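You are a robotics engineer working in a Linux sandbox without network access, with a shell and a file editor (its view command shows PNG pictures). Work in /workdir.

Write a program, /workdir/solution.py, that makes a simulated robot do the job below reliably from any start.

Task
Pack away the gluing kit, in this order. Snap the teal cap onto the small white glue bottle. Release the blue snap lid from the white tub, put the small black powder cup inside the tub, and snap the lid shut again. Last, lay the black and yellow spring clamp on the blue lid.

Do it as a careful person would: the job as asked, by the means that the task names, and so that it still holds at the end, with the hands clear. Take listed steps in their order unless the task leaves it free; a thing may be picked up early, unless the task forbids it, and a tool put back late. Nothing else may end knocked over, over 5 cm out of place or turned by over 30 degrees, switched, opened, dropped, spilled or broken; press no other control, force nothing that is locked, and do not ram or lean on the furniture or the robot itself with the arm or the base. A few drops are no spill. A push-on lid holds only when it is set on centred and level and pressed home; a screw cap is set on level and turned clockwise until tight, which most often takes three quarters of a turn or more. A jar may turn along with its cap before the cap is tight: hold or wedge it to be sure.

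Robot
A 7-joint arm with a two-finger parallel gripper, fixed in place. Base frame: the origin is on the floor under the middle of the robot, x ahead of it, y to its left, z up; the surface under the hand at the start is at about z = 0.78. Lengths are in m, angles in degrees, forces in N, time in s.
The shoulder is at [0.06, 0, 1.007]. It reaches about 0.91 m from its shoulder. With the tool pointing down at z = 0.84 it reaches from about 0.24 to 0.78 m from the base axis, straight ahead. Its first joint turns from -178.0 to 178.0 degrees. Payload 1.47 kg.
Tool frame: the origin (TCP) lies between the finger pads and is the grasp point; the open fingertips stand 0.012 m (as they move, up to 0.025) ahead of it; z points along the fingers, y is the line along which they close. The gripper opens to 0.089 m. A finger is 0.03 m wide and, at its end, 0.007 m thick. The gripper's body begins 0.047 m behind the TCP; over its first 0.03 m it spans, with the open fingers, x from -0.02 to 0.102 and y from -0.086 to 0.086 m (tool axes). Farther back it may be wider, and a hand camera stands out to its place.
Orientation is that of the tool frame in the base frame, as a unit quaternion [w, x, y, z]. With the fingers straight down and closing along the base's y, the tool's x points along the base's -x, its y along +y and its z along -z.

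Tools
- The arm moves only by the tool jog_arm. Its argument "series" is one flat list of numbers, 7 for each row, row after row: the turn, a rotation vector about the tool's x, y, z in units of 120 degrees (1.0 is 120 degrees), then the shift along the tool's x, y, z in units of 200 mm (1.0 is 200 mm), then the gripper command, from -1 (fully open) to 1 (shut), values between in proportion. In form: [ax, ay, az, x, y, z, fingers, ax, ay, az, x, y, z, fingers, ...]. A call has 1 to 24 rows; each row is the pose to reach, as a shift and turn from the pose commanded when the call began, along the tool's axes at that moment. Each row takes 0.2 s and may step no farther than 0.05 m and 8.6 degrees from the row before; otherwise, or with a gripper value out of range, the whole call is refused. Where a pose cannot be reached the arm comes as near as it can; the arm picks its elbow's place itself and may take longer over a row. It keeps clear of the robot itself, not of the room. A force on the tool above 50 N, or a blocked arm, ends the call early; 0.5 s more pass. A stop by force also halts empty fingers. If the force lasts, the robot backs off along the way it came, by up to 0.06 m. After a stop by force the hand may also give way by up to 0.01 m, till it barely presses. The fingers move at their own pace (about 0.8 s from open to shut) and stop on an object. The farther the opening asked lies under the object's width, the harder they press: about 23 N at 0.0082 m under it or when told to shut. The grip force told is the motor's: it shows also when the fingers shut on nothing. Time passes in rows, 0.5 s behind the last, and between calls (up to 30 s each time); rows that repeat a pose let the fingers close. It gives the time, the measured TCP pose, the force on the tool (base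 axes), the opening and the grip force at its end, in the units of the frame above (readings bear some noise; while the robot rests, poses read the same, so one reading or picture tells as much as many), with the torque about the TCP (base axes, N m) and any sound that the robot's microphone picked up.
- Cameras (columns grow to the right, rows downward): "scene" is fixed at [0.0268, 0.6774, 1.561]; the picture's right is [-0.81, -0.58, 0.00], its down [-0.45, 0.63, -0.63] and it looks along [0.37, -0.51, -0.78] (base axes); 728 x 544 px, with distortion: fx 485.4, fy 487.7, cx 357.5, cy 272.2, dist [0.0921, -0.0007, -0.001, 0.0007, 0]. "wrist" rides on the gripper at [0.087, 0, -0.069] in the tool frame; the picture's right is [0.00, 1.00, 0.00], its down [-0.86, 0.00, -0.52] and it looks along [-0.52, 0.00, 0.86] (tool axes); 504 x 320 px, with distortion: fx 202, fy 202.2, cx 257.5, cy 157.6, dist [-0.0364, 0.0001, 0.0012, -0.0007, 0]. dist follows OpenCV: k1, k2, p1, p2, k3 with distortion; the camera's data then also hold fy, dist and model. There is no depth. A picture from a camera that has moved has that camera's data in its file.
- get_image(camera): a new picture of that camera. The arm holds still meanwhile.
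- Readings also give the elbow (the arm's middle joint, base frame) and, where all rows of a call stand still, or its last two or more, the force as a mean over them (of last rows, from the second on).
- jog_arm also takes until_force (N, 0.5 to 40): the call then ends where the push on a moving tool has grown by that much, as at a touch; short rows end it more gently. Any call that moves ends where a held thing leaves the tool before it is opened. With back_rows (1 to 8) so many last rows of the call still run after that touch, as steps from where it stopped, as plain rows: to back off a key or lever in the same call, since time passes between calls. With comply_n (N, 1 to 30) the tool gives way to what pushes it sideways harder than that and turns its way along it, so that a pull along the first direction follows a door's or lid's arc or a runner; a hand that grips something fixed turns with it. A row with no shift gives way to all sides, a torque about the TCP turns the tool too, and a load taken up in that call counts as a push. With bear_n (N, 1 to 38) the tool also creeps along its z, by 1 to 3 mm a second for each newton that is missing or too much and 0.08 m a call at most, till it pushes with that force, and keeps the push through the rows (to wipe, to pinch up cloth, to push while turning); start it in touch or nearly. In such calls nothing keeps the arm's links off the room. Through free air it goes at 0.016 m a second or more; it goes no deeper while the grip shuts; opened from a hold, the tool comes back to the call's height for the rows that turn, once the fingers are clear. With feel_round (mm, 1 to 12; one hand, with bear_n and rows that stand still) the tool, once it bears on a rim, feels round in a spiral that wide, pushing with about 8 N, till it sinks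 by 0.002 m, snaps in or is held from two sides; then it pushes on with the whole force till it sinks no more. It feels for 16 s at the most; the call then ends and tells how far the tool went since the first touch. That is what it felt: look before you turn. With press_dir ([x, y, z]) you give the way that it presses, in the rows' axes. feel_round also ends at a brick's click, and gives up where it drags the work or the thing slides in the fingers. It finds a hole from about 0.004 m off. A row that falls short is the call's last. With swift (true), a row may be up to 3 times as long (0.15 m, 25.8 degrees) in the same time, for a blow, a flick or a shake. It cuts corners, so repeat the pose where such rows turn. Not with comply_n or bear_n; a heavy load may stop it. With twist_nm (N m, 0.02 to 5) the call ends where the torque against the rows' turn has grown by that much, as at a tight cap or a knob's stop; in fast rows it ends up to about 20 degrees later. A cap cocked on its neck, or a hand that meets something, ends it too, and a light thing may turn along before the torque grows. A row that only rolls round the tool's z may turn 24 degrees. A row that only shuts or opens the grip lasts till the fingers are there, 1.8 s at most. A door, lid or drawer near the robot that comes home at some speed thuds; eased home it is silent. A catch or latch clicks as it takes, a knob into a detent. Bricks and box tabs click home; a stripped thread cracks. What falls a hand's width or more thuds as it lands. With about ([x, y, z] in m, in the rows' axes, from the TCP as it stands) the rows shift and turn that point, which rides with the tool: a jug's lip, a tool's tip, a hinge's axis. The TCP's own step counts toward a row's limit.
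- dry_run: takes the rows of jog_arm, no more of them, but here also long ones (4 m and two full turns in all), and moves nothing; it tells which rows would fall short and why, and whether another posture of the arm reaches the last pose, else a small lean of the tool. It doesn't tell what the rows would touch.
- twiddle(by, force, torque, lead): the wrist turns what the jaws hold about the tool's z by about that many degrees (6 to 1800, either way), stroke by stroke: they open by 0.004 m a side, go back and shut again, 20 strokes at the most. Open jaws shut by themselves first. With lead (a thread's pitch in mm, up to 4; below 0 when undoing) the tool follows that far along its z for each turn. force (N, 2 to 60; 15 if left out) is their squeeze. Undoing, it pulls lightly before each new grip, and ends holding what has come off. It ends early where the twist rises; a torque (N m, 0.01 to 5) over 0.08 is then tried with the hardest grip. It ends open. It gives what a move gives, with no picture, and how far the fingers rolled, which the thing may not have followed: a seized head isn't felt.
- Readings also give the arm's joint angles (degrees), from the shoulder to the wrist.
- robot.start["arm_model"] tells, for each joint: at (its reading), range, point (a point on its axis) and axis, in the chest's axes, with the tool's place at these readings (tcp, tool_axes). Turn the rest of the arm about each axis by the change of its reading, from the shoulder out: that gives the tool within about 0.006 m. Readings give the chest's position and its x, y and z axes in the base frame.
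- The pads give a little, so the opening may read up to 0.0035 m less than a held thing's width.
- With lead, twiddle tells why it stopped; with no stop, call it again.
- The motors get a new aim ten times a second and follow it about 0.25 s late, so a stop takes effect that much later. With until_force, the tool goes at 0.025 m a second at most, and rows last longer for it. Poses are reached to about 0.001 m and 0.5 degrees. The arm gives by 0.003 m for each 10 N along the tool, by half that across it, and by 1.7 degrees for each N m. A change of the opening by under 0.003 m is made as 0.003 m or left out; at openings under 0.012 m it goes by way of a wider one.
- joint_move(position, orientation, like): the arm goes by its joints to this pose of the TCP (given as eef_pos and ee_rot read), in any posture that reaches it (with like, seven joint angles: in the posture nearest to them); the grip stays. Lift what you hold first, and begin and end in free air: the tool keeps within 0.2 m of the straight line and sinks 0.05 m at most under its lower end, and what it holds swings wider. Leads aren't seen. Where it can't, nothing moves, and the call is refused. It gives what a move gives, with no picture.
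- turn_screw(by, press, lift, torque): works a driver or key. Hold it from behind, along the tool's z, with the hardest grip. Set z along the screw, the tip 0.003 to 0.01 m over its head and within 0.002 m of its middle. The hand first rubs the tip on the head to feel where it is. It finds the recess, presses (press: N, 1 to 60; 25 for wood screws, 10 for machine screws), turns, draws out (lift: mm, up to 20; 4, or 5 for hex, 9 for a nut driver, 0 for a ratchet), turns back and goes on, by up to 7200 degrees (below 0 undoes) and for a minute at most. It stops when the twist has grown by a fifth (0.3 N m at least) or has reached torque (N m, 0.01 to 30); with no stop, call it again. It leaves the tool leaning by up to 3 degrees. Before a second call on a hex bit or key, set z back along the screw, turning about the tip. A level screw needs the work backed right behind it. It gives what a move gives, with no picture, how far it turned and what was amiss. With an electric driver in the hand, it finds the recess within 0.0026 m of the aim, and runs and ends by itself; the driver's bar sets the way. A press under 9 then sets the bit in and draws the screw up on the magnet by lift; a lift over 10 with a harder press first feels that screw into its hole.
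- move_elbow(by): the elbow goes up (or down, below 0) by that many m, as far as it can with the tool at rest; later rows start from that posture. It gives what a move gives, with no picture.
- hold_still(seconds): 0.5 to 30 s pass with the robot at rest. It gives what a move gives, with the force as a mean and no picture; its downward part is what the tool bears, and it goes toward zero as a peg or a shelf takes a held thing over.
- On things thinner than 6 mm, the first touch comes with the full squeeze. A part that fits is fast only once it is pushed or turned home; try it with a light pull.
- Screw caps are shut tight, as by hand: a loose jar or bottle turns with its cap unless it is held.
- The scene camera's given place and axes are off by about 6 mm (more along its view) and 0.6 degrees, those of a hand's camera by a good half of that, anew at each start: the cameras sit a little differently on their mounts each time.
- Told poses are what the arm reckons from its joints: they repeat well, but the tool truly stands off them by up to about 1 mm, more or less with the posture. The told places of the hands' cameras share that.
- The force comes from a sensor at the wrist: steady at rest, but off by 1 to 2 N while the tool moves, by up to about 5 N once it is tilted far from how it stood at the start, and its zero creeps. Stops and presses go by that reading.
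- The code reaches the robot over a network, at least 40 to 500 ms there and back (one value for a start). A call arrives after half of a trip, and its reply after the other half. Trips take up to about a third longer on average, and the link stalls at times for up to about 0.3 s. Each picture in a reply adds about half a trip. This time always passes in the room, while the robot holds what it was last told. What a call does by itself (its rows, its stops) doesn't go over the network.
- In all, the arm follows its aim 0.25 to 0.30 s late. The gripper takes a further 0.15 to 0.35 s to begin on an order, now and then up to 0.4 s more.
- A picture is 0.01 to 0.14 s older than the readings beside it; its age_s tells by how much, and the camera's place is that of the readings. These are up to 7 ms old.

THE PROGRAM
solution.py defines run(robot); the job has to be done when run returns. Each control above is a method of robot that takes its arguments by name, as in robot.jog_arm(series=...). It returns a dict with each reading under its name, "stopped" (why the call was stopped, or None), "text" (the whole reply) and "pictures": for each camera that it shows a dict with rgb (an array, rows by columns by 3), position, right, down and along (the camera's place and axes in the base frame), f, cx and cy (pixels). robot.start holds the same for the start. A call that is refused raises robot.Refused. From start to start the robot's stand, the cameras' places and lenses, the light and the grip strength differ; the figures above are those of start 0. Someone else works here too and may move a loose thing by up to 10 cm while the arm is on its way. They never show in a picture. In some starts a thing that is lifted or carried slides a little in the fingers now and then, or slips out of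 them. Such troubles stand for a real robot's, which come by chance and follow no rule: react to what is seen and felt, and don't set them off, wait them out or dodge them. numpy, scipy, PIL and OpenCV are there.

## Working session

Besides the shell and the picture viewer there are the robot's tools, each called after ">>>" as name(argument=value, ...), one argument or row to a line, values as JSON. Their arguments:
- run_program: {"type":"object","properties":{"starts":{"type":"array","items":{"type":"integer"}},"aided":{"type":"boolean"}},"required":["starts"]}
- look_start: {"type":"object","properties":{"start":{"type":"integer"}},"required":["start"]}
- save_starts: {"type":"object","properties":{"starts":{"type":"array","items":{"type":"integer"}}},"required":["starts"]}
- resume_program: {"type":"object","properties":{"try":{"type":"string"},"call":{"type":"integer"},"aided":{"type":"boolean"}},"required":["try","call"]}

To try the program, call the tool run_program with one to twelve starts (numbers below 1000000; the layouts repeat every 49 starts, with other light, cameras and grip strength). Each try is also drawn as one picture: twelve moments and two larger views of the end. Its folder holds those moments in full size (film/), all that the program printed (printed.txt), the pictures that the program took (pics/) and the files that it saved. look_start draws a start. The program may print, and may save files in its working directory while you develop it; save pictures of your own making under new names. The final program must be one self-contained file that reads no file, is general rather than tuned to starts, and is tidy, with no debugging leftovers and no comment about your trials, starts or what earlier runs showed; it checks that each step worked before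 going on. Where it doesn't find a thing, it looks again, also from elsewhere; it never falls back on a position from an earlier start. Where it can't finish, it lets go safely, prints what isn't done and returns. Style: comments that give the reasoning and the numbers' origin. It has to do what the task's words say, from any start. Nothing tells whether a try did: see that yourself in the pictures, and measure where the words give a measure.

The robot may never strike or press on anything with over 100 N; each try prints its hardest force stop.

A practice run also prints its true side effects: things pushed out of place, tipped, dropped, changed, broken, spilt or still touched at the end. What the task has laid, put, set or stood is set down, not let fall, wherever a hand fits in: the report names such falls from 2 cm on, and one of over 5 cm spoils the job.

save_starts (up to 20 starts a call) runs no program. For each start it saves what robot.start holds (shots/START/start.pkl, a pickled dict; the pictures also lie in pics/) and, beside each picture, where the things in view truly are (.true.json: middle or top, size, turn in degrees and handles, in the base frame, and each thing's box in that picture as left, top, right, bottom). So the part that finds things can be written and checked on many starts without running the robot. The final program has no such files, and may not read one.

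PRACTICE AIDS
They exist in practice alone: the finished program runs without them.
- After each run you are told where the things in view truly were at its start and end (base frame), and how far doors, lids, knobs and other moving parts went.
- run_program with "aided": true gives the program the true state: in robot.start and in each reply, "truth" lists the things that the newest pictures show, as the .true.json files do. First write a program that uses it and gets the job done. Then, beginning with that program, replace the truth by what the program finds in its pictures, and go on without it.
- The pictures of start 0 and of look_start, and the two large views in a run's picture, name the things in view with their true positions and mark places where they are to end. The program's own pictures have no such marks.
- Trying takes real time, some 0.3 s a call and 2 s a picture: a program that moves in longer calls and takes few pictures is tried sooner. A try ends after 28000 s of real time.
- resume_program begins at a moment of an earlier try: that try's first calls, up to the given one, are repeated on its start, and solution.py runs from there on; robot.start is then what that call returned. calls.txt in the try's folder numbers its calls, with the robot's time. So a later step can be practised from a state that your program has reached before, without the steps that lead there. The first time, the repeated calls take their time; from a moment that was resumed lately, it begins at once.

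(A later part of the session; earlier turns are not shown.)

```bash
cd /workdir && cat src/a_arm.py
```

```text
"""Pack away the gluing kit: cap the bottle, shut the powder cup in the tub, lay the clamp on the lid.

Things are found by fitting the outlines of their shapes to the edges in the hand camera's
pictures, and each is looked at again from close by just before the hand goes for it. Every
way down is guarded by the force sensor. A step counts as done when picture, touch or sound
says so; otherwise the hand lets go safely and the step begins anew with a fresh look.

Lengths are in m and angles in degrees, shapes in mm. A thing's pose is six numbers: the middle
of its underside in the base frame, and a rotation vector in radians.
"""
from collections import defaultdict, namedtuple
from contextlib import suppress
from itertools import permutations, product
from operator import itemgetter

import cv2
import numpy as np
from scipy.optimize import least_squares
from scipy.spatial import cKDTree
from scipy.spatial.transform import Rotation

UP = np.array([0.0, 0.0, 1.0])
STILL = np.zeros(3)
DOWNWARD = np.diag([-1.0, 1.0, -1.0])       # the tool's axes with the fingers straight down

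# From the robot's description.
WIDE = 0.089                        # the gripper's full opening
SHOULDER = np.array([0.06, 0.0])
REACH = 0.74                        # from the shoulder: 0.72 for the downward hand, and it may grip off centre
ROUGH_TABLE = 0.78                  # good enough for the first look; a touch then gives the height


class Setback(Exception):
    """A step didn't go as it should, and may be tried again."""


class Slip(Setback):
    """The held thing has left the fingers."""


class Short(Setback):
    """A place is out of the arm's reach, at least in its present posture."""


# ---------------------------------------------------------------------------------- geometry

def heading(yaw):
    return np.array([np.cos(np.radians(yaw)), np.sin(np.radians(yaw)), 0.0])


def bearing(way):
    return np.degrees(np.arctan2(way[1], way[0]))


def azimuth(p):
    return bearing(p[:2] - SHOULDER)


def at(p, z):
    return np.array([p[0], p[1], z])


def apart(p, q):
    """The distance between two places, seen from above."""
    return np.linalg.norm(p[:2] - q[:2])


def attitude(yaw, pitch=0.0, roll=0.0):
    """The tool's axes. At pitch 0 the fingers point down and close across the heading, along
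    which the camera looks from behind them. A pitch below 0 swings the camera up."""
    return Rotation.from_euler("yxz", [-pitch, roll, yaw], degrees=True).as_matrix() @ DOWNWARD


def upright(p, yaw=0.0):
    return np.array([*p[:3], 0.0, 0.0, np.radians(yaw)])


def posed(points, pose):
    return Rotation.from_rotvec(pose[3:6]).apply(points) + pose[:3]


def axes_of(pose):
    return Rotation.from_rotvec(pose[3:6]).as_matrix()


def tilt_of(pose):
    return np.degrees(np.arccos(min(1, axes_of(pose)[2, 2])))


def uphill(pose):
    """The bearing in which a tilted thing's underside rises."""
    return bearing(-axes_of(pose)[:, 2])


def reframed(pose, axes, origin):
    """A pose given in the frame with these axes and this origin, as seen from outside it."""
    return np.array([*(axes @ pose[:3] + origin), *Rotation.from_matrix(axes @ axes_of(pose)).as_rotvec()])


# ----------------------------------------------------------------------------------- the arm

def drawn_in(p):
    """A place, brought toward the shoulder as far as the downward hand needs to reach it. The
    arm's two long links make 0.649 m and are level with the TCP at z = 0.76; the wrist adds
    0.076 m, of which 0.011 m is kept in hand."""
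    reach = np.sqrt(0.649 ** 2 - (p[2] - 0.76) ** 2) + 0.065
    return p - heading(azimuth(p)) * max(0, apart(p, SHOULDER) - reach)


def tip_length(width):
    """How far the fingertips stand ahead of the TCP: they swing forward as they close."""
    return np.interp(width, [0, 0.04, 0.06, 0.08, WIDE], [0.024, 0.023, 0.0205, 0.0145, 0.012])


def hand_blocks(width):
    """Convex blocks (tool frame) that cover what the camera sees of fingers, links and palm."""
    half, tip = width / 2, tip_length(width)
    finger = [(half, tip), (half + 0.008, tip), (half + 0.018, tip - 0.04), (half, tip - 0.05)]
    links = [(half + 0.005, tip - 0.036), (half + 0.02, tip - 0.036), (0.08, -0.055), (half * 0.3, -0.055)]
    palm = [(x, y, z) for x in (0, 0.032) for y in (-0.05, 0.05) for z in (-0.047, -0.07)]
    return [np.array(palm)] + [np.array([(x, side * y, z) for y, z in block for x in (-0.016, 0.016)])
                               for block in (finger, links) for side in (-1, 1)]


def hand_balls(width):
    """Balls (tool x, y, z and radius) that cover fingers, links, camera, palm and wrist."""
    half = width / 2
    jaws = [(0, side * (half + out), z, radius) for side in (-1, 1)
            for out, z, radius in ((0.004, 0.004, 0.016), (0.012, -0.02, 0.02), (0.022, -0.055, 0.024))]
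    return np.array(jaws + [(0.087, 0, -0.072, 0.028), (0, 0, -0.1, 0.055), (0, 0, -0.16, 0.05),
                            (0, 0, -0.22, 0.06), (0, 0, -0.28, 0.075)])


class Arm:
    """Moves in the base frame on top of the robot's tool-relative rows."""

    def __init__(self, robot):
        self.robot = robot
        self.opening = WIDE
        self.sound = None               # the last "pop" or "snap" that was heard
        self.read(robot.start)

    def read(self, reply):
        self.p = np.array(reply["eef_pos"])
        self.axes = Rotation.from_quat(np.roll(reply["ee_rot"], -1)).as_matrix()
        self.width, self.squeeze = reply["grip_width"], reply["grasp_force"]
        self.force = np.array(reply["wrist_force"])
        back, self.roll, yaw = Rotation.from_matrix(self.axes @ DOWNWARD).as_euler("yxz", degrees=True)
        self.yaw, self.pitch = self.unwound(yaw, self.p), -back
        for line in reply["text"].splitlines():
            if line.startswith("heard"):
                self.sound = max(("pop", "snap"), key=line.rfind) if "pop" in line or "snap" in line else self.sound

    @staticmethod
    def unwound(yaw, p):
        """The last joint has its stop where the hand faces away from the shoulder, so yaws
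        are counted from there and never turn across it."""
        return azimuth(p) + (yaw - azimuth(p)) % 360

    def in_hand(self, pose):
        return reframed(pose, self.axes.T, -self.axes.T @ self.p)

    def pinching(self):
        """The motor's force shows also when the fingers have shut on nothing."""
        return self.squeeze > 8 and self.width > 0.005

    def series(self, rows):
        fingers = np.clip(1 - 2 * self.opening / WIDE, -1, 1)
        return [float(x) for turn, shift in rows
                for x in (*self.axes.T @ turn / 120, *self.axes.T @ shift / 0.2, fingers)]

    def jog(self, rows, **options):
        """Run rows of (turn, shift) in base axes. Tells whether a touch ended them as asked."""
        reply = self.robot.jog_arm(series=self.series(rows), **options)
        self.read(reply)
        if reply["stopped"] and "left the tool" in reply["stopped"]:
            raise Slip("the held thing slipped out of the fingers")
        if reply["stopped"] and "until_force" not in options:
            raise Setback("the arm was stopped: " + reply["stopped"])
        return bool(reply["stopped"])

    def course(self, p, yaw, pitch, step):
        """Stances (x, y, z, yaw, pitch, roll) along a straight line, each within a row's limits.
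        Any roll, as a move that fell short may leave, is undone on the way."""
        start = np.array([*self.p, self.yaw, self.pitch, self.roll])
        way = np.array([*p, self.unwound(yaw, p), pitch, 0]) - start
        count = int(np.ceil(max(1, np.linalg.norm(way[:3]) / step, (np.hypot(*way[3:5]) + abs(way[5])) / 7.5)))
        return start + way * np.arange(1, count + 1)[:, None] / count

    def row_to(self, stance):
        turn = Rotation.from_matrix(attitude(*stance[3:]) @ self.axes.T).as_rotvec(degrees=True)
        return turn, stance[:3] - self.p

    def reaches(self, p, yaw, pitch):
        stances = self.course(p, yaw, pitch, 0.04)
        rows = [self.row_to(stance) for stance in stances[::-3][::-1]]
        return "fall short" not in self.robot.dry_run(series=self.series(rows))["text"]

    def move(self, p, yaw=None, pitch=None, step=0.04, within=0.003, **options):
        """Go straight to a pose, correcting up to twice for what the joints' play leaves over.
        Tells whether a touch ended the move."""
        yaw, pitch = self.yaw if yaw is None else yaw, self.pitch if pitch is None else pitch
        arrivals = 0
        while arrivals < 3:
            stances = self.course(p, yaw, pitch, step)
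            rows = [self.row_to(stance) for stance in stances[:22]]
            if self.jog(rows + rows[-1:], **options):       # the repeated row lets the arm settle
                return True
            turn, shift = self.row_to(stances[:22][-1])
            if np.linalg.norm(shift) > 0.03 or np.linalg.norm(turn) > 8:
                raise Short("the arm can't reach the place")
            if len(stances) <= 22:
                arrivals += 1
                if np.linalg.norm(shift) < within:
                    break
        return False

    def rise(self, z, **options):
        if z > self.p[2] + 0.004:
            self.move(drawn_in(at(self.p, z)), **options)

    def swing(self, p, yaw):
        """Go by the joints into the plain elbow-up posture, from wherever the wrist is wound.
        Where the joints find no way, go straight in the present posture."""
        posture = [azimuth(p), 0, 0, 100, 0, 85, 180 - (yaw - azimuth(p)) % 360]
        quaternion = np.roll(Rotation.from_matrix(attitude(yaw)).as_quat(), 1)
        try:
            self.read(self.robot.joint_move(position=[float(x) for x in p], like=[float(x) for x in posture],
                                            orientation=[float(x) for x in quaternion]))
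        except self.robot.Refused:
            self.move(p, yaw, 0)

    def feel(self, p, yaw=None, pitch=None, force=2.5, step=0.004):
        """Creep toward a pose and tell whether something was met on the way. The sensor errs
        by up to 2 N in motion, so a stop counts only once a firmer try gets no farther. What
        gives way softly shows in the force that is left at rest."""
        way, unloaded, stopped_at = p - self.p, self.force, None
        while self.move(p, yaw, pitch, step, within=0.001, until_force=force):
            if stopped_at is not None and np.linalg.norm(self.p - stopped_at) < 0.003:
                return True
            stopped_at, force = self.p, force + 0.5
        return (unloaded - self.force) @ way > 1.5 * np.linalg.norm(way)

    def slide(self, p, yaw=None, pitch=None, **care):
        """Go to a pose along a way that ought to be free."""
        if self.feel(p, yaw, pitch, **care) and np.linalg.norm(self.p - p) > 0.004:
            raise Setback("the hand met something on its way")

    def grip(self, opening):
        """Set the fingers; the still rows after it show whether the grip lasts."""
        self.opening = opening
        for count in (1, 3):
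            self.read(self.robot.jog_arm(series=self.series([(STILL, STILL)] * count)))

    def press(self):
        """Push down harder step by step until something snaps. Push fits take 5 to 35 N. The
        arm bends sideways under load, which would tip the work, so each step steers back, and
        that steering is undone as the push eases."""
        start, steered = self.p, np.zeros(3)
        for force in range(6, 39, 4):
            if self.sound == "snap":
                break
            back = at(start - self.p, 0)
            steered += back
            self.jog([(STILL, back)] * 5, bear_n=force)
        self.jog([(STILL, -steered * min(1, row / 5)) for row in range(1, 10)], bear_n=1)

    def bear_down(self, rows, force, **options):
        self.jog(rows, bear_n=force, press_dir=[float(x) for x in self.axes.T @ -UP], **options)

    def lever(self, degrees, force):
        """Raise the back of the hand about the upper corner of the fingertips, in half degrees,
        while bearing straight down so that the work stays on the table."""
        turns = np.linspace(0, degrees, max(5, 2 * degrees + 1))[1:]
        self.bear_down([(-self.axes[:, 1] * turn, STILL) for turn in turns], force, about=[0.012, 0, 0.011])
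```

```bash
cd /workdir && cat src/c_job.py | head -420
```

```text
# ----------------------------------------------------------------------------------- the job

# How a thing is held: the opening that the fingers come and go with, the opening that holds it,
# and the TCP's height above the table while it is carried, which just clears where it goes to.
Hold = namedtuple("Hold", "loose firm carry")
BY_SIDES = Hold(0.04, 0, 0.135)             # the cap
BY_CHORD = Hold(WIDE, 0.083, 0.11)          # the lid, 1 mm wider than the hand opens; gently, lest it shoot out
FROM_INSIDE = Hold(0.022, 0.036, 0.128)     # the cup, which leaves no room for fingers beside it in the tub
BY_BOTH_ARMS = Hold(0.075, 0, 0.125)        # the clamp, 58 mm across
BY_ONE_ARM = Hold(0.034, 0, 0.125)          # the clamp, where it lies close to something; 16 mm across

SHUT_TIP = 0.0242       # how far the shut fingertips stand below the TCP
LOOK_HEIGHT = 0.16      # the TCP above the table for a close look
ROOMY = 0.02            # more room than this around the hand is of no further use
TRIES = 12


class Job:
    """A stance is the hand's (place, yaw, pitch)."""

    def __init__(self, robot):
        self.robot, self.arm = robot, Arm(robot)
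        self.mount = np.zeros(6)
        self.table = ROUGH_TABLE
        self.middle = azimuth(self.arm.p)       # of the work, seen from the shoulder
        self.poses = {}                         # where each thing was last seen or put
        self.views = {}                         # the close views in which it was last measured
        self.lost = []                          # things that have to be searched for anew
        self.ruled_out = defaultdict(list)      # where each has been sought in vain since it was last seen
        self.marks = np.zeros((0, 3))           # points on the edges of all other things
        self.stood = {}                         # where each thing stood at first
        self.held = None
        self.hold = None                        # how it is held
        self.seat = None                        # its pose in the tool frame
        self.home = None                        # the stance in which it is put back after a setback
        self.way_out = None                     # while the hand is at a thing: (opening, place) to leave with
        self.tries = 0                          # failed tries of the present step
        self.regrips = 0                        # failed grips on the lid

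    def raised(self, thing):
        """Whether a thing rests on another rather than on the table."""
        return self.poses[thing][2] > self.table + 0.05

    def kit_points(self, *but):
        clouds = [posed(thing.cloud, pose) for thing, pose in self.poses.items() if thing not in but]
        return np.vstack([np.zeros((0, 3)), *clouds])

    # Looking

    def look(self):
        arm = self.arm
        view = View(self.robot.get_image(camera="wrist")["pictures"]["wrist"], self.mount)
        for block in hand_blocks(arm.width):    # until it is calibrated, the camera may be 12 pixels off
            view.hide(arm.p + block @ arm.axes.T, 2 if self.mount.any() else 12)
        if self.held:
            self.check_grip(view)
        return view

    def check_grip(self, view):
        """Make sure that the thing is still held, follow it if it slides, and mask it out."""
        arm, thing = self.arm, self.held
        if thing is not CUP and not arm.pinching():
            raise Slip(f"the {thing.name} is no longer in the fingers")
        pose = reframed(self.seat, arm.axes, arm.p)
        slides = [STILL] + [way * far for way in (heading(arm.yaw), -UP) for far in (0.004, 0.008)]
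        slack = 0.003, 0.003, 0.002, 0.04, 0.04, 0
        fits = [refine([view], thing, pose + [*slide, 0, 0, 0], slack) for slide in slides]
        score, fit = max(((scores([view], thing, fit)[0], fit) for fit in fits), key=itemgetter(0))
        if thing is CUP and score < 0.2:                        # an empty hand scores under 0.1
            raise Setback("the powder cup is not to be seen on the fingers")
        if score > scores([view], thing, pose)[0] + 0.2:        # a slide of 4 mm costs about 0.4
            pose, self.seat = fit, arm.in_hand(fit)
        for part in thing.body:
            view.hide(posed(part, pose), 4)

    def survey(self, aside=0):
        """Seven overlapping views straight down, along an arc around the shoulder: over the work,
        or so many degrees to one side of it and coming back toward it."""
        turns = self.middle + aside + np.arange(39, -40, -13) * (-1 if aside < 0 else 1)
        self.go_round(turns[0])
        self.arm.opening, views = 0, []                 # shut fingers hide the least
        for i, turn in enumerate(turns):
            self.arm.move(at(SHOULDER, self.table + 0.3) + heading(turn) * (0.44, 0.5)[i % 2], turn + 180, -31)
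            views.append(self.look())
        return views

    def spot(self, views, thing, near, radius, close=False):
        """Search some views for a thing and note its pose; tells whether it is there. What it
        looks like from afar doesn't overrule a close look."""
        but = [] if close else list(self.ruled_out[thing])
        if thing is BOTTLE and CUP in self.poses:
            but.append(self.poses[CUP])         # from above, the heap of white powder looks much the same
        score, pose = search(views, thing, at(near, self.table), radius, but)
        if score < (thing.sure if close else thing.likely):
            return False
        if thing is LID and TUB in self.poses and pose[2] < self.table + 0.03 and apart(pose, self.poses[TUB]) < 0.06:
            return False        # in bluish light the open tub can pass for a lid that lies where it stands
        self.poses[thing] = pose
        return True

    def find(self, views=None):
        """Search for the lost things around the middle of the work, then to both sides of it."""
        for aside in (0, 70, -70):
            if self.lost:
                with suppress(Setback, self.robot.Refused):     # a side that can't be reached is left out
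                    views = views if views and not aside else self.survey(aside)
                    near = at(SHOULDER, 0) + heading(self.middle + aside) * 0.47
                    self.lost = [thing for thing in self.lost if not self.spot(views, thing, near, 0.5)]
        if self.lost:
            self.ruled_out.clear()                              # with no other place left, those get another look
            raise Setback(f"the {self.lost[0].name} is nowhere to be seen within reach")

    def mark_others(self, views):
        marks = relief(views, self.table)
        self.marks = marks[cKDTree(self.kit_points()[:, :2]).query(marks[:, :2])[0] > 0.015]

    def look_round(self):
        """Take stock of the table anew, since something may have been moved into the way."""
        views = self.survey()
        for thing, pose in list(self.poses.items()):
            if scores(views, thing, pose)[0] < thing.likely:
                self.spot(views, thing, pose, 0.13)
        self.mark_others(views)
        self.find(views)

    def locate(self, thing):
        """Measure a thing's pose in two close views. If it isn't near where it was (others move
        things by up to 0.1 m), look from higher up and from other sides. With something in the
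        hand, the views lie farther apart to see past it."""
        height, ahead, aside = (0.135, 0, 0.08) if self.held else (LOOK_HEIGHT, 0.04, 0.04)
        expected = self.poses[thing]
        for rise, turn in ((0, 0), (0.1, 0), (0.1, 110), (0.1, -110), (0, 60)):
            for _ in range(3):
                last = at(self.poses[thing], self.table)
                yaw = azimuth(last) + 180 + turn
                views = self.views[thing] = []
                for side in sorted((-aside, aside), key=lambda side: side * heading(yaw + 90) @ (last - self.arm.p)):
                    place = last + UP * (height + rise) + heading(yaw) * ahead + heading(yaw + 90) * side
                    with suppress(Short if turn else ()):       # from other sides, as near as the arm gets will do
                        self.travel(drawn_in(place), yaw, 0)
                    views.append(self.look())
                if not self.spot(views, thing, last, 0.13 + rise, close=not rise):
                    break
                if apart(self.poses[thing], last) < 0.025 and not rise:
                    self.ruled_out[thing].clear()
                    return
                rise = 0
        self.ruled_out[thing].append(expected)
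        self.lost.append(thing)
        raise Setback(f"the {thing.name} is not where it was")

    def cap_on_head(self):
        """A cap that fell may stand on its head, with nearly the same outline. Against the table
        around it, its dark hollow then reads about 0.15 in green, where its top would read 0.75."""
        def green(view, radius):
            ring = np.array([heading(turn) * radius + UP * 0.0275 for turn in range(0, 360, 20)])
            return np.median(sample(view.rgb[..., 1], view.project(self.poses[CAP][:3] + ring)))

        self.locate(CAP)
        if self.raised(CAP) or tilt_of(self.poses[CAP]) > 60:
            return False
        return np.mean([green(view, 0.0015) / green(view, 0.02) for view in self.views[CAP]]) < 0.4

    def cup_in_tub(self):
        """The tub's floor is dark either way, but the black cup also hides the lower part of the
        far wall. Against the top of that wall it reads about 0.15 with the cup and 0.7 without."""
        def brightness(view, z):
            tub = self.poses[TUB][:3]
            far = bearing(tub - view.camera()[1])
            arc = np.array([tub + heading(far + turn) * 0.038 + UP * z for turn in range(-40, 41, 5)])
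            return np.median(sample(view.rgb, view.project(arc)))

        self.locate(TUB)
        return np.mean([brightness(view, 0.026) / brightness(view, 0.06) for view in self.views[TUB]]) < 0.38

    def clamp_on_lid(self):
        self.locate(CLAMP)
        return self.raised(CLAMP) and apart(self.poses[CLAMP], self.poses[LID]) < 0.015

    # Getting about

    def standing_marks(self):
        return self.marks[self.marks[:, 2] > self.table + 0.012]        # lower ones are flat things and shadows

    def obstacles(self, *but):
        """All that stands on the table, filled in down to it."""
        tops = np.vstack([self.standing_marks(), self.kit_points(self.held, *but)])
        return cKDTree(np.vstack([tops - UP * drop for drop in np.arange(0, 0.15, 0.015)]))

    def room(self, obstacles, stances):
        """The least gap that the hand and what it holds leave to the obstacles."""
        balls = hand_balls(self.arm.opening)
        if self.held:
            balls = np.vstack([balls, np.pad(posed(self.held.cloud, self.seat), ((0, 0), (0, 1)))])
        centres = np.array([p + balls[:, :3] @ attitude(yaw, pitch).T for p, yaw, pitch in stances])
        return min(ROOMY, (obstacles.query(centres, distance_upper_bound=0.1)[0] - balls[:, 3]).min())

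    def travel(self, p, yaw, pitch):
        """Go up as far as the things on the way call for, across, and down under guard."""
        arm, obstacles = self.arm, self.obstacles()
        course, z = arm.course(p, yaw, pitch, 0.015), max(arm.p[2], p[2])
        while z < self.table + 0.3 and self.room(obstacles, [(at(row, z), *row[3:5]) for row in course]) < 0.012:
            z += 0.01
        step = 0.025 if self.held else 0.04
        arm.rise(z, step=step)
        arm.move(drawn_in(at(p, z)), yaw, pitch, step)
        if z > p[2] + 0.002:
            arm.slide(p, yaw, pitch, force=6, step=0.01)

    def go_round(self, goal):
        """Swing to an azimuth in the plain posture; high up, since the joints' way may sag by
        50 mm, and in stages, since it has to keep near the straight line."""
        def high(turn):
            return at(SHOULDER, self.table + 0.32) + heading(turn) * 0.44

        arm, start = self.arm, azimuth(self.arm.p)
        try:
            arm.rise(high(start)[2])
        except Short:                       # an arm that has wound itself up only rises nearer the shoulder
            with suppress(Short):
                arm.move(high(start))
        for turn in np.linspace(start, goal, 2 + int(abs(goal - start) / 75))[1:]:
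            arm.swing(high(turn), turn + 180)

    def square_up(self):
        """Face the robot before the hand goes flat: from other yaws the wrist may flip on the way."""
        self.travel(at(self.arm.p, self.table + LOOK_HEIGHT), azimuth(self.arm.p) + 180, 0)

    def any_yaw(self, pose):
        """Facing the robot if there is room, else turned from there; a new try begins on another
        side. The lid's rim sits well in the pads every sixteenth of a turn and badly in between,
        so the yaws keep to such steps, and all shift when the lid has sat badly."""
        yaws = np.arange(0, 360, 22.5) + (0, 11, 5, 17)[self.regrips % 4]
        return np.roll(sorted(yaws, key=lambda yaw: heading(yaw) @ heading(azimuth(pose)))[:12], -3 * (self.tries % 3))

    def uphill_yaws(self, pose):
        """A tilted thing is taken from its low side, with both fingers at one height."""
        return self.any_yaw(pose) if tilt_of(pose) < 6 else [uphill(pose) + turn for turn in (0, -8, 8)]

    def flat_yaws(self, pose):
        """A flat hand has to lie across the line from the shoulder: in line with it, the offset
        link of the wrist hangs down to the table."""
        first = -1 if self.tries % 2 else 1
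        return [azimuth(pose) + 180 + side * turn for side in (first, -first) for turn in (70, 80, 60, 90, 100, 110)]

    def approach(self, thing, way, yaws=None, ignore=()):
        """Bring the hand to its work on a thing. way(pose, yaw) gives the stances to go through;
        from the first of them the thing is looked at once more. yaws(pose) gives the yaws that
        will do, the best first; the roomiest in reach is taken. What a held thing is brought to
        has been measured before it was picked up, which will do unless there was a setback."""
        arm = self.arm
        for again in range(3):
            last = self.poses[thing]
            if again or self.tries or not self.held:
                self.locate(thing)
            pose, obstacles = self.poses[thing], self.obstacles(thing, *ignore)
            choices = sorted((yaws or self.any_yaw)(pose), key=lambda yaw: -self.room(obstacles, way(pose, yaw)))
            yaw = next((yaw for yaw in choices if arm.reaches(*way(pose, yaw)[-1])), None)
            if yaw is None:
                raise Short(f"the {thing.name} is out of reach")
            self.travel(*way(pose, yaw)[0])
            view = self.look()
            pose = refine([*self.views[thing], view], thing, pose, thing.slack, reaches=(6, 3, 2))
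            if view.confirms(thing, pose, steady=again and apart(pose, last) < 0.004):
                break
        else:
            raise Setback(f"the {thing.name} doesn't stay put")
        self.poses[thing] = pose
        hover, *stances = way(pose, yaw)
        arm.move(*hover, within=0.001)
        self.way_out = arm.opening, hover[0]
        for stance in stances:
            arm.slide(*stance)

    def touch(self, z, tolerance, what):
        """Feel straight down for something that has to be met with the TCP at this height."""
        if not self.arm.feel(at(self.arm.p, z - tolerance), step=0.002) or self.arm.p[2] > z + tolerance:
            raise Setback(what + " is not at the height it should be")

    def leave(self):
        """Let go, and take the hand back the way it came and up."""
        arm, thing = self.arm, self.held
        opening, place = self.way_out
        if thing:
            self.poses[thing] = reframed(self.seat, arm.axes, arm.p)
            opening = self.hold.loose
            place = arm.p - heading(arm.yaw) * (0.014 if thing is LID else 0)       # off the chord
        self.held, self.way_out = None, (opening, place)
        if opening != arm.opening:
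            arm.grip(opening)
        if thing is LID and arm.width > WIDE + 0.0002 and self.raised(LID):
            # It is wedged in the open jaws. Pads that slide down it as they back off hold it on the rim:
            # at 3 to 1 the tub neither slides nor tips, and the lid bears 35 N when it is pressed home.
            arm.move(arm.p - UP * 0.015 - heading(arm.yaw) * 0.005, step=0.001, within=0.01, until_force=30)
        if apart(place, arm.p) > 0.004:
            with suppress(Setback):         # as far as it goes
                arm.move(at(place, arm.p[2]), step=0.007)
        arm.rise(self.table + LOOK_HEIGHT, step=0.02)
        self.way_out = None
        if thing is LID:
            arm.grip(self.hold.firm)
            if arm.pinching():              # only on the tub is there room to slide the pads off it
                self.held, self.home = LID, self.laying(self.poses[TUB], LID_SEAT + 0.004, arm.yaw)
                raise Setback("the lid has come along, wedged in the jaws")

    # Handling

    def grasp(self, thing, hold, way, yaws=None, ignore=()):
        self.hold, self.arm.opening = hold, hold.loose
        self.approach(thing, way, yaws, ignore)
        self.arm.grip(hold.firm)

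    def lift(self, thing):
        arm = self.arm
        if thing is not CUP and not arm.pinching():
            raise Setback(f"the fingers got no hold of the {thing.name}")
        self.held, self.seat, self.home = thing, arm.in_hand(self.poses[thing]), (arm.p, arm.yaw, arm.pitch)
        self.way_out = None
        arm.rise(self.table + self.hold.carry, step=0.015)
        self.look()

    def level_pitch(self):
        """The pitch at which the held thing is upright."""
        axis = axes_of(self.seat)[:, 2]
        return np.degrees(np.arctan2(-axis[0], -axis[2]))

    def laying(self, place, level, yaw, lean=0):
        """The stance that holds the held thing over a place, its underside at a level above the
        table, upright or leaning toward the camera."""
        pitch = self.level_pitch() + lean
        return at(place, self.table + level) - attitude(yaw, pitch) @ self.seat[:3], yaw, pitch

    def set_down(self, level, tolerance):
        """Lower the held thing, and let go only if it comes to rest at that level."""
        self.touch(self.laying(self.arm.p, level, self.arm.yaw)[0][2], tolerance, "the " + self.held.name)
        self.leave()

    def set_on(self, base, level, hover, tolerance, ignore=()):
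        def way(pose, yaw):
            return [self.laying(pose, level + rise, yaw) for rise in (hover, tolerance + 0.004)]

        flat = self.level_pitch() < -45
        if flat:
            self.square_up()
        self.approach(base, way, self.flat_yaws if flat else None, ignore)
        self.set_down(level, tolerance)

    def point_at(self, thing, height, ignore=()):
        """Bring the shut fingertips over a thing's middle, to a height above the table."""
        self.arm.opening = 0
        self.approach(thing, lambda pose, yaw: [(at(pose, self.table + height + SHUT_TIP), yaw, 0)], ignore=ignore)

    def tap(self, thing, top, tolerance, ignore=()):
        self.point_at(thing, top + tolerance + 0.012, ignore)
        self.touch(self.table + top + SHUT_TIP, tolerance, "the top of the " + thing.name)

    def press_home(self, thing, top, base):
        self.tap(thing, top, 0.003, [base])
        self.arm.press()
        self.leave()
        if self.arm.sound != "snap":
            raise Setback(f"the {thing.name} didn't snap on")

    def tip_cap_over(self):
        """Nudge it onto its side with the shut fingertips, 20 mm up, toward the middle of the work."""
        def way(pose, yaw):
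            return [(at(pose, self.table + height + SHUT_TIP) - heading(yaw) * back, yaw, 0)
                    for height, back in ((0.05, 0), (0.05, 0.03), (0.02, 0.03), (0.02, 0.008))]

        def yaws(pose):
            return [bearing(self.poses[TUB] - pose) + turn for turn in (0, -40, 40, -80, 80)]

        self.arm.opening = 0
        self.approach(CAP, way, yaws)
        self.leave()

    def release_lid(self):
        """Clasp the tub from the side just under the lid's rim, then raise the back of the hand:
        the fingers hold the tub down while their upper edges lever the rim up until it pops."""
        arm = self.arm

        def way(pose, yaw):
            corner = at(pose, self.table + 0.0555) - heading(yaw) * 0.004     # of the fingertips
            p = corner - attitude(yaw, -78) @ [0.015, 0, 0.0145]
            return [(p + heading(yaw) * back, yaw, -78) for back in (0.075, 0)]

        arm.opening = WIDE
        self.approach(LID, way, self.flat_yaws, ignore=[TUB])
        arm.grip(0)
        if arm.width < 0.07:                # the tub is 80 mm wide there
            raise Setback("the fingers missed the tub")
        arm.lever(0, 6)
        for stroke in range(9):
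            if arm.sound != "pop":
                arm.lever(2, max(6, 2 + 2 * stroke))
        if arm.sound != "pop":
            raise Setback("the lid didn't pop")
        arm.lever(8, 6)                     # so that the far side comes free, too
        self.leave()

    def pick_up_lid(self):
        """Come down beside the lid's middle, where it is narrower than the open hand, and push
        on until it is wedged in the jaws. At best its middle is then 23 mm from the TCP, and it
        can slide by 9 mm and still be held; where it only goes in to 26 mm, it tends to pop out."""
        def way(pose, yaw):
            z = max(pose[2] + 0.012, self.table + 0.0145)
            return [(at(pose, z + rise) - heading(yaw) * back, yaw, 0)
                    for rise, back in ((0.04, 0.04), (0, 0.04), (0, 0.023))]

        self.grasp(LID, BY_CHORD, way, self.uphill_yaws, ignore=[TUB, CUP] if self.raised(LID) else [])
        self.poses[LID] = refine([self.look()], LID, self.poses[LID], (0.004, 0.004, 0, 0, 0, 0), reaches=(8, 4, 2))
        if not self.arm.pinching() or apart(self.poses[LID], self.arm.p) > 0.0255 + 0.0004 * self.tries:
            self.regrips += 1
            raise Setback("the lid doesn't sit deep enough in the jaws")
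        self.lift(LID)

    def parking_stance(self, lean):
        """For the nearest free patch of table that the hand can come at from all sides. A table is
```

```bash
cd /workdir && sed -n '420,700p' src/c_job.py
```

```text
        """For the nearest free patch of table that the hand can come at from all sides. A table is
        convex, so a place between those where the kit stood is sure to be on it. Low marks are
        mostly shadows, so a patch that has some only counts as 10 mm tighter. A lid that leans
        gets its low edge 15 mm over the table, where that edge will be once it lies."""
        taken, marked = (cKDTree(np.vstack([self.kit_points(LID), marks])[:, :2])
                         for marks in (self.standing_marks(), self.marks))
        back, level = LID_RADIUS * (1 - np.cos(np.radians(lean))), LID_RADIUS * abs(np.sin(np.radians(lean))) + 0.015
        ground = cv2.convexHull(np.float32([point[:2] for thing, pose in self.stood.items()
                                            for point in posed(thing.cloud, pose)]))
        obstacles, choices = self.obstacles(), []
        for radius, turn in product(np.arange(0.125, 0.26, 0.025), range(0, 360, 10)):
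            place = self.poses[TUB][:3] + heading(turn) * radius
            gap = min(taken.query(place[:2])[0] - LID_RADIUS, cv2.pointPolygonTest(ground, tuple(place[:2]), True),
                      0.65 - apart(place, SHOULDER))
            doubt = 0.01 if marked.query(place[:2])[0] < LID_RADIUS else 0
            for yaw in self.flat_yaws(place) if self.level_pitch() + lean < -45 else self.any_yaw(place)[:5]:
                stance = self.laying(place - heading(yaw) * back, level, yaw, lean)
                if gap > 0 and (room := self.room(obstacles, [stance])) > 0:
                    choices.append((min(gap, room) - doubt, stance))
        for _, (p, yaw, pitch) in sorted(choices, key=lambda choice: -choice[0]):
            if all(self.arm.reaches(p + heading(yaw) * ahead, yaw, pitch) for ahead in {0, 3 * back}):
                return p, yaw, pitch
        raise Setback("there is no room to put the lid down")

    def park_lid(self):
        self.travel(*self.parking_stance(0))
        self.way_out = self.arm.opening, self.arm.p
        self.set_down(0, 0.007)

    def pick_up_leaning_lid(self):
        """From above, until the fingertips are 8 mm short of its middle, as in the usual grip."""
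        def way(pose, yaw):
            tilt = np.radians(tilt_of(pose))
            slope = heading(uphill(pose)) * np.cos(tilt) + UP * np.sin(tilt)
            p = posed([0, 0, 0.005], pose) + slope * (0.008 + 0.005 / np.tan(tilt)) + UP * tip_length(WIDE)
            return [(p + slope * back + UP * rise, yaw, 0) for rise, back in ((0.03, 0.02), (0, 0.02), (0, 0))]

        self.grasp(LID, BY_CHORD, way, self.uphill_yaws, ignore=[TUB])
        self.lift(LID)

    def tip_lid_over(self, pitch):
        """Stand the held lid on its edge and draw the hand along. The edge stays where it is, so the
        lid turns between the pads until it is sure to sink onto the side that the hand goes to."""
        arm = self.arm
        if pitch:
            self.square_up()
        self.travel(*self.parking_stance(pitch - self.level_pitch()))
        arm.feel(arm.p - UP * 0.02, step=0.002)
        ahead = heading(arm.yaw)
        self.poses[LID] = upright(at(arm.p + ahead * 0.03, self.table))
        self.held, self.way_out = None, (WIDE, arm.p + ahead * 0.06)
        with suppress(Slip):
            arm.bear_down([(STILL, ahead * 0.002 * row) for row in range(20)], 5)
        for _ in range(5):                  # it may stick between the open pads; a squeeze works it loose
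            arm.grip(WIDE)
            arm.move(arm.p + ahead * 0.012)
            arm.grip(0)
            if not arm.pinching():
                break
        self.leave()

    def right_lid(self):
        """A lid that fell may lean on something or lie on its back. See to it that it lies on the
        tub, or flat on the table with its top up. On its back it is hollow, which a touch tells."""
        self.locate(LID)
        if self.raised(LID):
            return
        if tilt_of(self.poses[LID]) > 30:
            self.pick_up_leaning_lid()
            self.tip_lid_over(0)
        elif tilt_of(self.poses[LID]) > 6:
            self.pick_up_lid()
            self.park_lid()
        for _ in range(3):
            self.point_at(LID, 0.025)
            top_up = self.arm.feel(at(self.arm.p, self.table + 0.006 + SHUT_TIP), step=0.002)
            self.leave()
            if top_up:
                return
            self.pick_up_lid()
            self.tip_lid_over(-80)
        raise Setback("the lid lies on its back")

    # The steps. Each can be begun anew from wherever a setback has left things.

    def find_kit(self):
        """Find the lid, feel the table's height on it, calibrate the camera on its rim, and
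        then find the other things and whatever else is in the way."""
        arm = self.arm
        self.mount[:], self.table, self.poses = 0, ROUGH_TABLE, {}
        scene = View(self.robot.get_image(camera="scene")["pictures"]["scene"], np.zeros(6))
        if not self.tries and self.spot([scene], LID, at(SHOULDER, 0) + heading(self.middle) * 0.4, 0.6):
            self.middle = azimuth(self.poses[LID])
        views = self.survey()
        self.lost = [LID]
        self.find(views)
        if abs(azimuth(self.poses[LID]) - self.middle) > 20:
            self.middle = azimuth(self.poses[LID])
            views = self.survey()
        self.marks = relief(views, self.table)

        self.tap(LID, LID_TOP, 0.02)
        self.table = arm.p[2] - SHUT_TIP - LID_TOP
        self.leave()
        lid, close = upright(at(self.poses[LID], self.table + LID_SEAT)), []
        for turn, height, side in ((60, 0.13, 0.03), (140, 0.18, 0.03), (220, 0.13, -0.03), (300, 0.18, -0.03)):
            yaw = azimuth(lid) + turn
            self.travel(at(lid, self.table + height) + heading(yaw) * 0.045 + heading(yaw + 90) * side, yaw, 0)
            close.append(self.look())
        # The mount is off by some 4 mm and 0.35 degrees. The far views join in once it is roughly known.
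        slack = (0.01, 0.01, 0, 0, 0, 0), (0.004, 0.004, 0.004, 0.006, 0.006, 0.006)
        lid = refine(close, LID, lid, *slack, reaches=(16, 8, 4))
        lid = refine(close + views, LID, lid, *slack)
        if min(view.likeness(LID, lid, STILL[None])[0, 0] for view in close) < 0.3:
            raise Setback("the views of the lid don't agree")

        self.poses = {LID: lid, TUB: upright(at(lid, self.table))}
        self.lost = [CAP, CUP, CLAMP, BOTTLE]
        self.find(views)
        self.mark_others(views)
        self.stood = dict(self.poses)

    def cap_bottle(self):
        """Take the cap by its upper half; if it lies, across its middle with the top toward the
        camera, so that raising the camera stands it up."""
        def way(pose, yaw):
            p = at(posed([0, 0, 0.018], pose), pose[2] + (0.038 if tilt_of(pose) < 60 else 0.02))
            return [(p + UP * rise, yaw, 0) for rise in (0.037, 0)]

        def yaws(pose):
            return self.any_yaw(pose) if tilt_of(pose) < 60 else [uphill(pose)]

        if self.arm.sound != "snap":
            if self.tries and self.cap_on_head():
                self.tip_cap_over()
                if self.cap_on_head():
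                    raise Setback("the teal cap stands on its head")
            self.locate(BOTTLE)
            self.stood[BOTTLE] = self.poses[BOTTLE]     # from afar, something else may have passed for it
            self.grasp(CAP, BY_SIDES, way, yaws, ignore=[BOTTLE] if self.raised(CAP) else [])
            self.lift(CAP)
            self.set_on(BOTTLE, CAP_SEAT, hover=0.027, tolerance=0.004)
            self.press_home(CAP, CAP_TOP, BOTTLE)

    def open_tub(self):
        if self.tries:
            self.right_lid()
            if not self.raised(LID):
                return
        if self.arm.sound != "pop":
            self.release_lid()
        self.pick_up_lid()
        self.poses[TUB] = upright(at(self.poses[LID], self.table))
        self.park_lid()

    def stow_cup(self):
        def way(pose, yaw):     # the fingertips go 11 mm into the cup and stay above the powder
            return [(at(pose, self.table + z), yaw, 0) for z in (0.09, 0.0445)]

        if self.cup_in_tub() and self.tries:
            return
        self.grasp(CUP, FROM_INSIDE, way)
        self.lift(CUP)
        self.set_on(TUB, TUB_FLOOR, hover=0.072, tolerance=0.004)
        if not self.cup_in_tub():
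            raise Setback("the powder cup is not in the tub")

    def shut_tub(self):
        """The lid has only 1 mm of play over the rim. So its near edge is dipped 3 mm behind the
        rim and pushed forward, which draws the light tub into line. The push goes on while the far
        edge comes down, so that all of the play is on that side."""
        def way(pose, yaw):
            return [self.laying(pose[:3] + heading(yaw) * ahead, level, yaw, lean) for ahead, level, lean in
                    ((-0.004, 0.085, 8), (-0.004, 0.0725, 8), (0.001, 0.0725, 8), (0.005, 0.0665, 0))]

        if self.arm.sound != "snap":
            if self.tries:
                self.right_lid()
            self.pick_up_lid()
            self.approach(TUB, way, ignore=[CUP])
            self.set_down(LID_SEAT + LID_LOOSE, 0.003)
            self.press_home(LID, LID_TOP + LID_LOOSE, TUB)

    def lay_clamp(self):
        """Take the clamp across its arms, 20 mm ahead of its middle, where they are parallel. If
        that fails twice, take one arm behind the pivot, where each is splayed by 13 degrees."""
        hold, splays = (BY_BOTH_ARMS, [0]) if self.tries % 4 < 2 else (BY_ONE_ARM, [-13, 13])

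        def yaws(pose):
            along = [bearing(axes_of(pose)[:, 0]) + splay + back for splay in splays for back in (0, 180)]
            return sorted(along, key=lambda yaw: heading(yaw) @ heading(azimuth(pose)))

        def way(pose, yaw):
            x, y, _ = heading(yaw) @ axes_of(pose)
            spot = (0.02, 0) if hold is BY_BOTH_ARMS else (-0.027, -0.027 * np.sign(x * y))
            return [(posed([*spot, z], pose), yaw, 0) for z in (0.075, 0.026)]

        self.grasp(CLAMP, hold, way, yaws, ignore=[LID, TUB, CUP] if self.raised(CLAMP) else [])
        self.lift(CLAMP)
        self.set_on(LID, LID_TOP, hover=0.02, tolerance=0.01, ignore=[TUB, CUP])
        if not self.clamp_on_lid():
            raise Setback("the spring clamp doesn't lie on the lid")

    def withdraw(self):
        self.arm.opening = WIDE
        self.arm.rise(self.table + 0.25, pitch=0)

    # Setbacks

    def clear_hand(self):
        """Put back what is still held, and get away from the things."""
        arm = self.arm
        if self.held:
            p, yaw, pitch = self.home
            arm.rise(self.table + self.hold.carry, step=0.015)
            if not arm.reaches(p, yaw, pitch):          # then to the same place, as the hand is turned now
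                p, yaw = p + (attitude(yaw, pitch) - attitude(arm.yaw, pitch)) @ self.seat[:3], arm.yaw
            self.travel(p + UP * 0.025, yaw, pitch)
            arm.feel(p - UP * 0.008)
            self.way_out = arm.opening, p
        if self.way_out:
            self.leave()

    def attempt(self, step):
        """Try a step until it works; tells whether it did."""
        fell_short = False
        for self.tries in range(TRIES):
            try:
                with suppress(Short):
                    self.clear_hand()
                if fell_short or self.held or self.way_out:     # the arm may have wound itself up
                    self.go_round(azimuth(self.arm.p))
                    self.clear_hand()
                if step not in (self.find_kit, self.withdraw) and (self.lost or self.tries % 3 == 2):
                    self.look_round()
                step()
                return True
            except (Setback, self.robot.Refused) as setback:
                print("Setback:", setback)
                fell_short = isinstance(setback, Short)
                if isinstance(setback, Slip) and self.held:
                    self.poses[self.held] = upright(at(reframed(self.seat, self.arm.axes, self.arm.p), self.table))
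                    self.held, self.way_out = None, (self.arm.opening, self.arm.p)
        return False


def run(robot):
    job = Job(robot)
    steps = [(job.find_kit, "find the kit"),
             (job.cap_bottle, "snap the cap onto the bottle"),
             (job.open_tub, "release the lid and take it off"),
             (job.stow_cup, "put the powder cup into the tub"),
             (job.shut_tub, "snap the lid shut"),
             (job.lay_clamp, "lay the clamp on the lid")]
    while steps and job.attempt(steps[0][0]):
        steps.pop(0)
    job.attempt(job.withdraw)
    print("Not done: " + "; ".join(what for _, what in steps) if steps else "The gluing kit is packed away.")
```

```bash
cd /workdir && python cupshots.py 103; ls -la /tmp/cups.png; cat trace.py; for s in 147 149 196418 102334; do echo == $s; cat runs/103_start$s/printed.txt; done
```

```text
-rw-r--r-- 1 agent agent 1122977 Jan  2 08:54 /tmp/cups.png
import sys
from off import *
for f,c in pics(sys.argv[1])[int(sys.argv[2]):int(sys.argv[3])]:
    p,R=tool(c); back,roll,yaw=Rotation.from_matrix(R@DOWNWARD).as_euler('yxz',degrees=True)
    print(f[-13:-10],np.round(p,3),'yaw %.0f pitch %.0f'%(yaw%360,-back))
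== 147
Setback: the held thing slipped out of the fingers
Setback: the held thing slipped out of the fingers
Setback: the teal cap is not where it was
Setback: the teal cap is nowhere to be seen within reach
Setback: the teal cap is nowhere to be seen within reach
Setback: the teal cap is nowhere to be seen within reach
Setback: the teal cap is nowhere to be seen within reach
Setback: the teal cap is nowhere to be seen within reach
Setback: the teal cap is nowhere to be seen within reach
Setback: the teal cap is nowhere to be seen within reach
Setback: the teal cap is nowhere to be seen within reach
Setback: the teal cap is nowhere to be seen within reach
Not done: snap the cap onto the bottle; release the lid and take it off; put the powder cup into the tub; snap the lid shut; lay the clamp on the lid
== 149
Setback: the held thing slipped out of the fingers
Setback: the lid doesn't sit deep enough in the jaws
The gluing kit is packed away.
== 196418
Setback: the held thing slipped out of the fingers
The gluing kit is packed away.
== 102334
Setback: the lid doesn't sit deep enough in the jaws
The gluing kit is packed away.
```

View /tmp/cups.png

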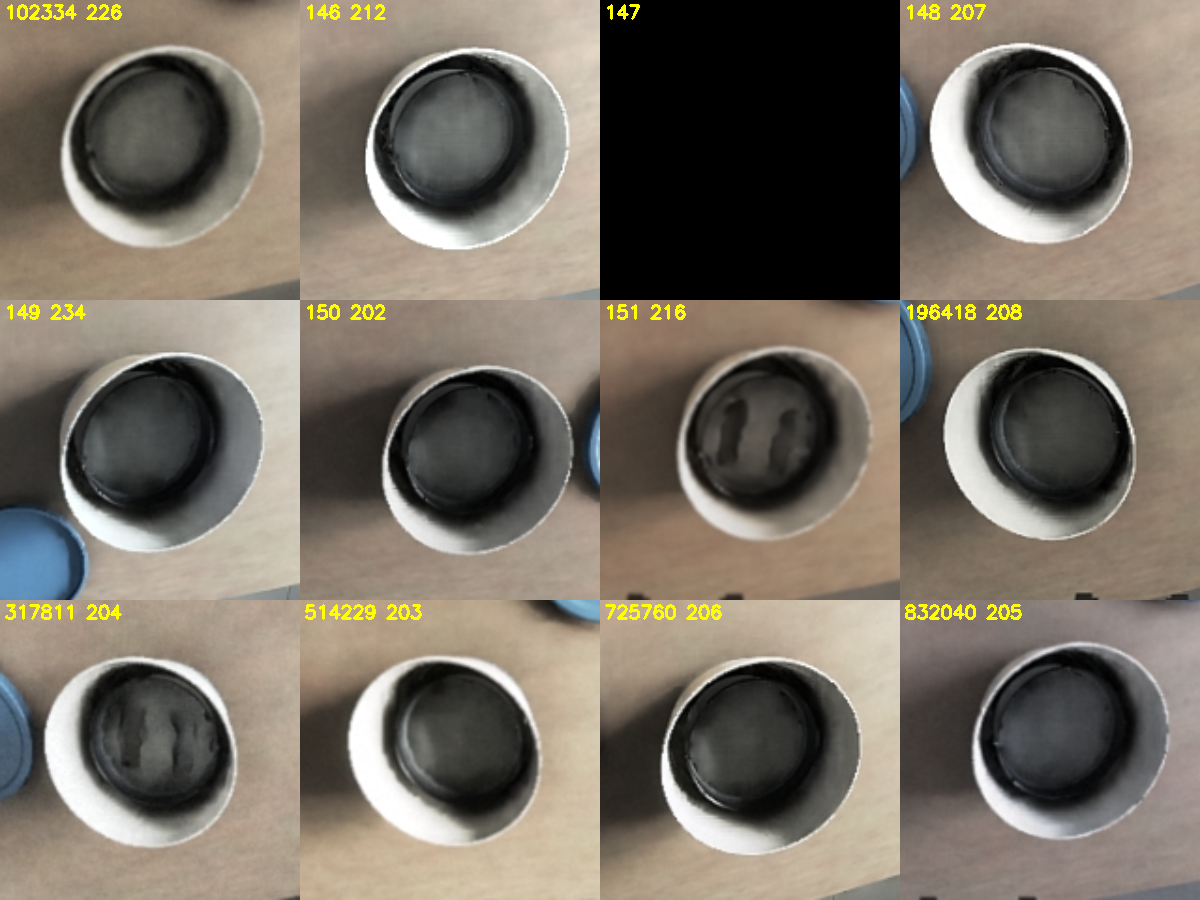

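```bash
cd /workdir && cat mont.py; for s in 149 196418; do echo == $s; grep -n -i -E "left|slip" runs/103_start$s/calls.txt | head; done; head -5 runs/103_start149/calls.txt; ls runs/103_start149 runs/103_start151/pics | head -80
```

```text
import sys,cv2,numpy as np
# mont.py out cols scale files...
out,cols,sc=sys.argv[1],int(sys.argv[2]),float(sys.argv[3])
ims=[cv2.imread(f) for f in sys.argv[4:]]
ims=[cv2.resize(i,None,fx=sc,fy=sc,interpolation=cv2.INTER_CUBIC) for i in ims]
for i,f in zip(ims,sys.argv[4:]): cv2.putText(i,'/'.join(f.split('/')[-2:]),(4,14),0,.45,(0,255,255),1)
h=max(i.shape[0] for i in ims); w=max(i.shape[1] for i in ims)
rows=-(-len(ims)//cols); M=np.zeros((rows*h,cols*w,3),np.uint8)
for k,i in enumerate(ims): M[k//cols*h:k//cols*h+i.shape[0],k%cols*w:k%cols*w+i.shape[1]]=i
cv2.imwrite(out,M)
== 149
== 196418
1 0.4 s get_image
2 5.4 s jog_arm
3 9.1 s joint_move
4 11.1 s joint_move
5 13.2 s jog_arm
runs/103_start149:
calls.txt
film
film.png
pics
printed.txt
solution.py

runs/103_start151/pics:
000_scene.json
000_scene.png
000_wrist.json
000_wrist.png
001_scene.json
001_scene.png
005_wrist.json
005_wrist.png
007_wrist.json
007_wrist.png
010_wrist.json
010_wrist.png
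012_wrist.json
012_wrist.png
014_wrist.json
014_wrist.png
017_wrist.json
017_wrist.png
019_wrist.json
019_wrist.png
026_wrist.json
026_wrist.png
028_wrist.json
028_wrist.png
033_wrist.json
033_wrist.png
043_wrist.json
043_wrist.png
047_wrist.json
047_wrist.png
051_wrist.json
051_wrist.png
055_wrist.json
055_wrist.png
059_wrist.json
059_wrist.png
061_wrist.json
061_wrist.png
064_wrist.json
064_wrist.png
066_wrist.json
066_wrist.png
072_wrist.json
072_wrist.png
079_wrist.json
079_wrist.png
084_wrist.json
084_wrist.png
095_wrist.json
095_wrist.png
097_wrist.json
097_wrist.png
102_wrist.json
102_wrist.png
117_wrist.json
117_wrist.png
120_wrist.json
120_wrist.png
126_wrist.json
126_wrist.png
145_wrist.json
145_wrist.png
147_wrist.json
147_wrist.png
151_wrist.json
151_wrist.png
159_wrist.json
159_wrist.png
161_wrist.json
161_wrist.png
176_wrist.json
```

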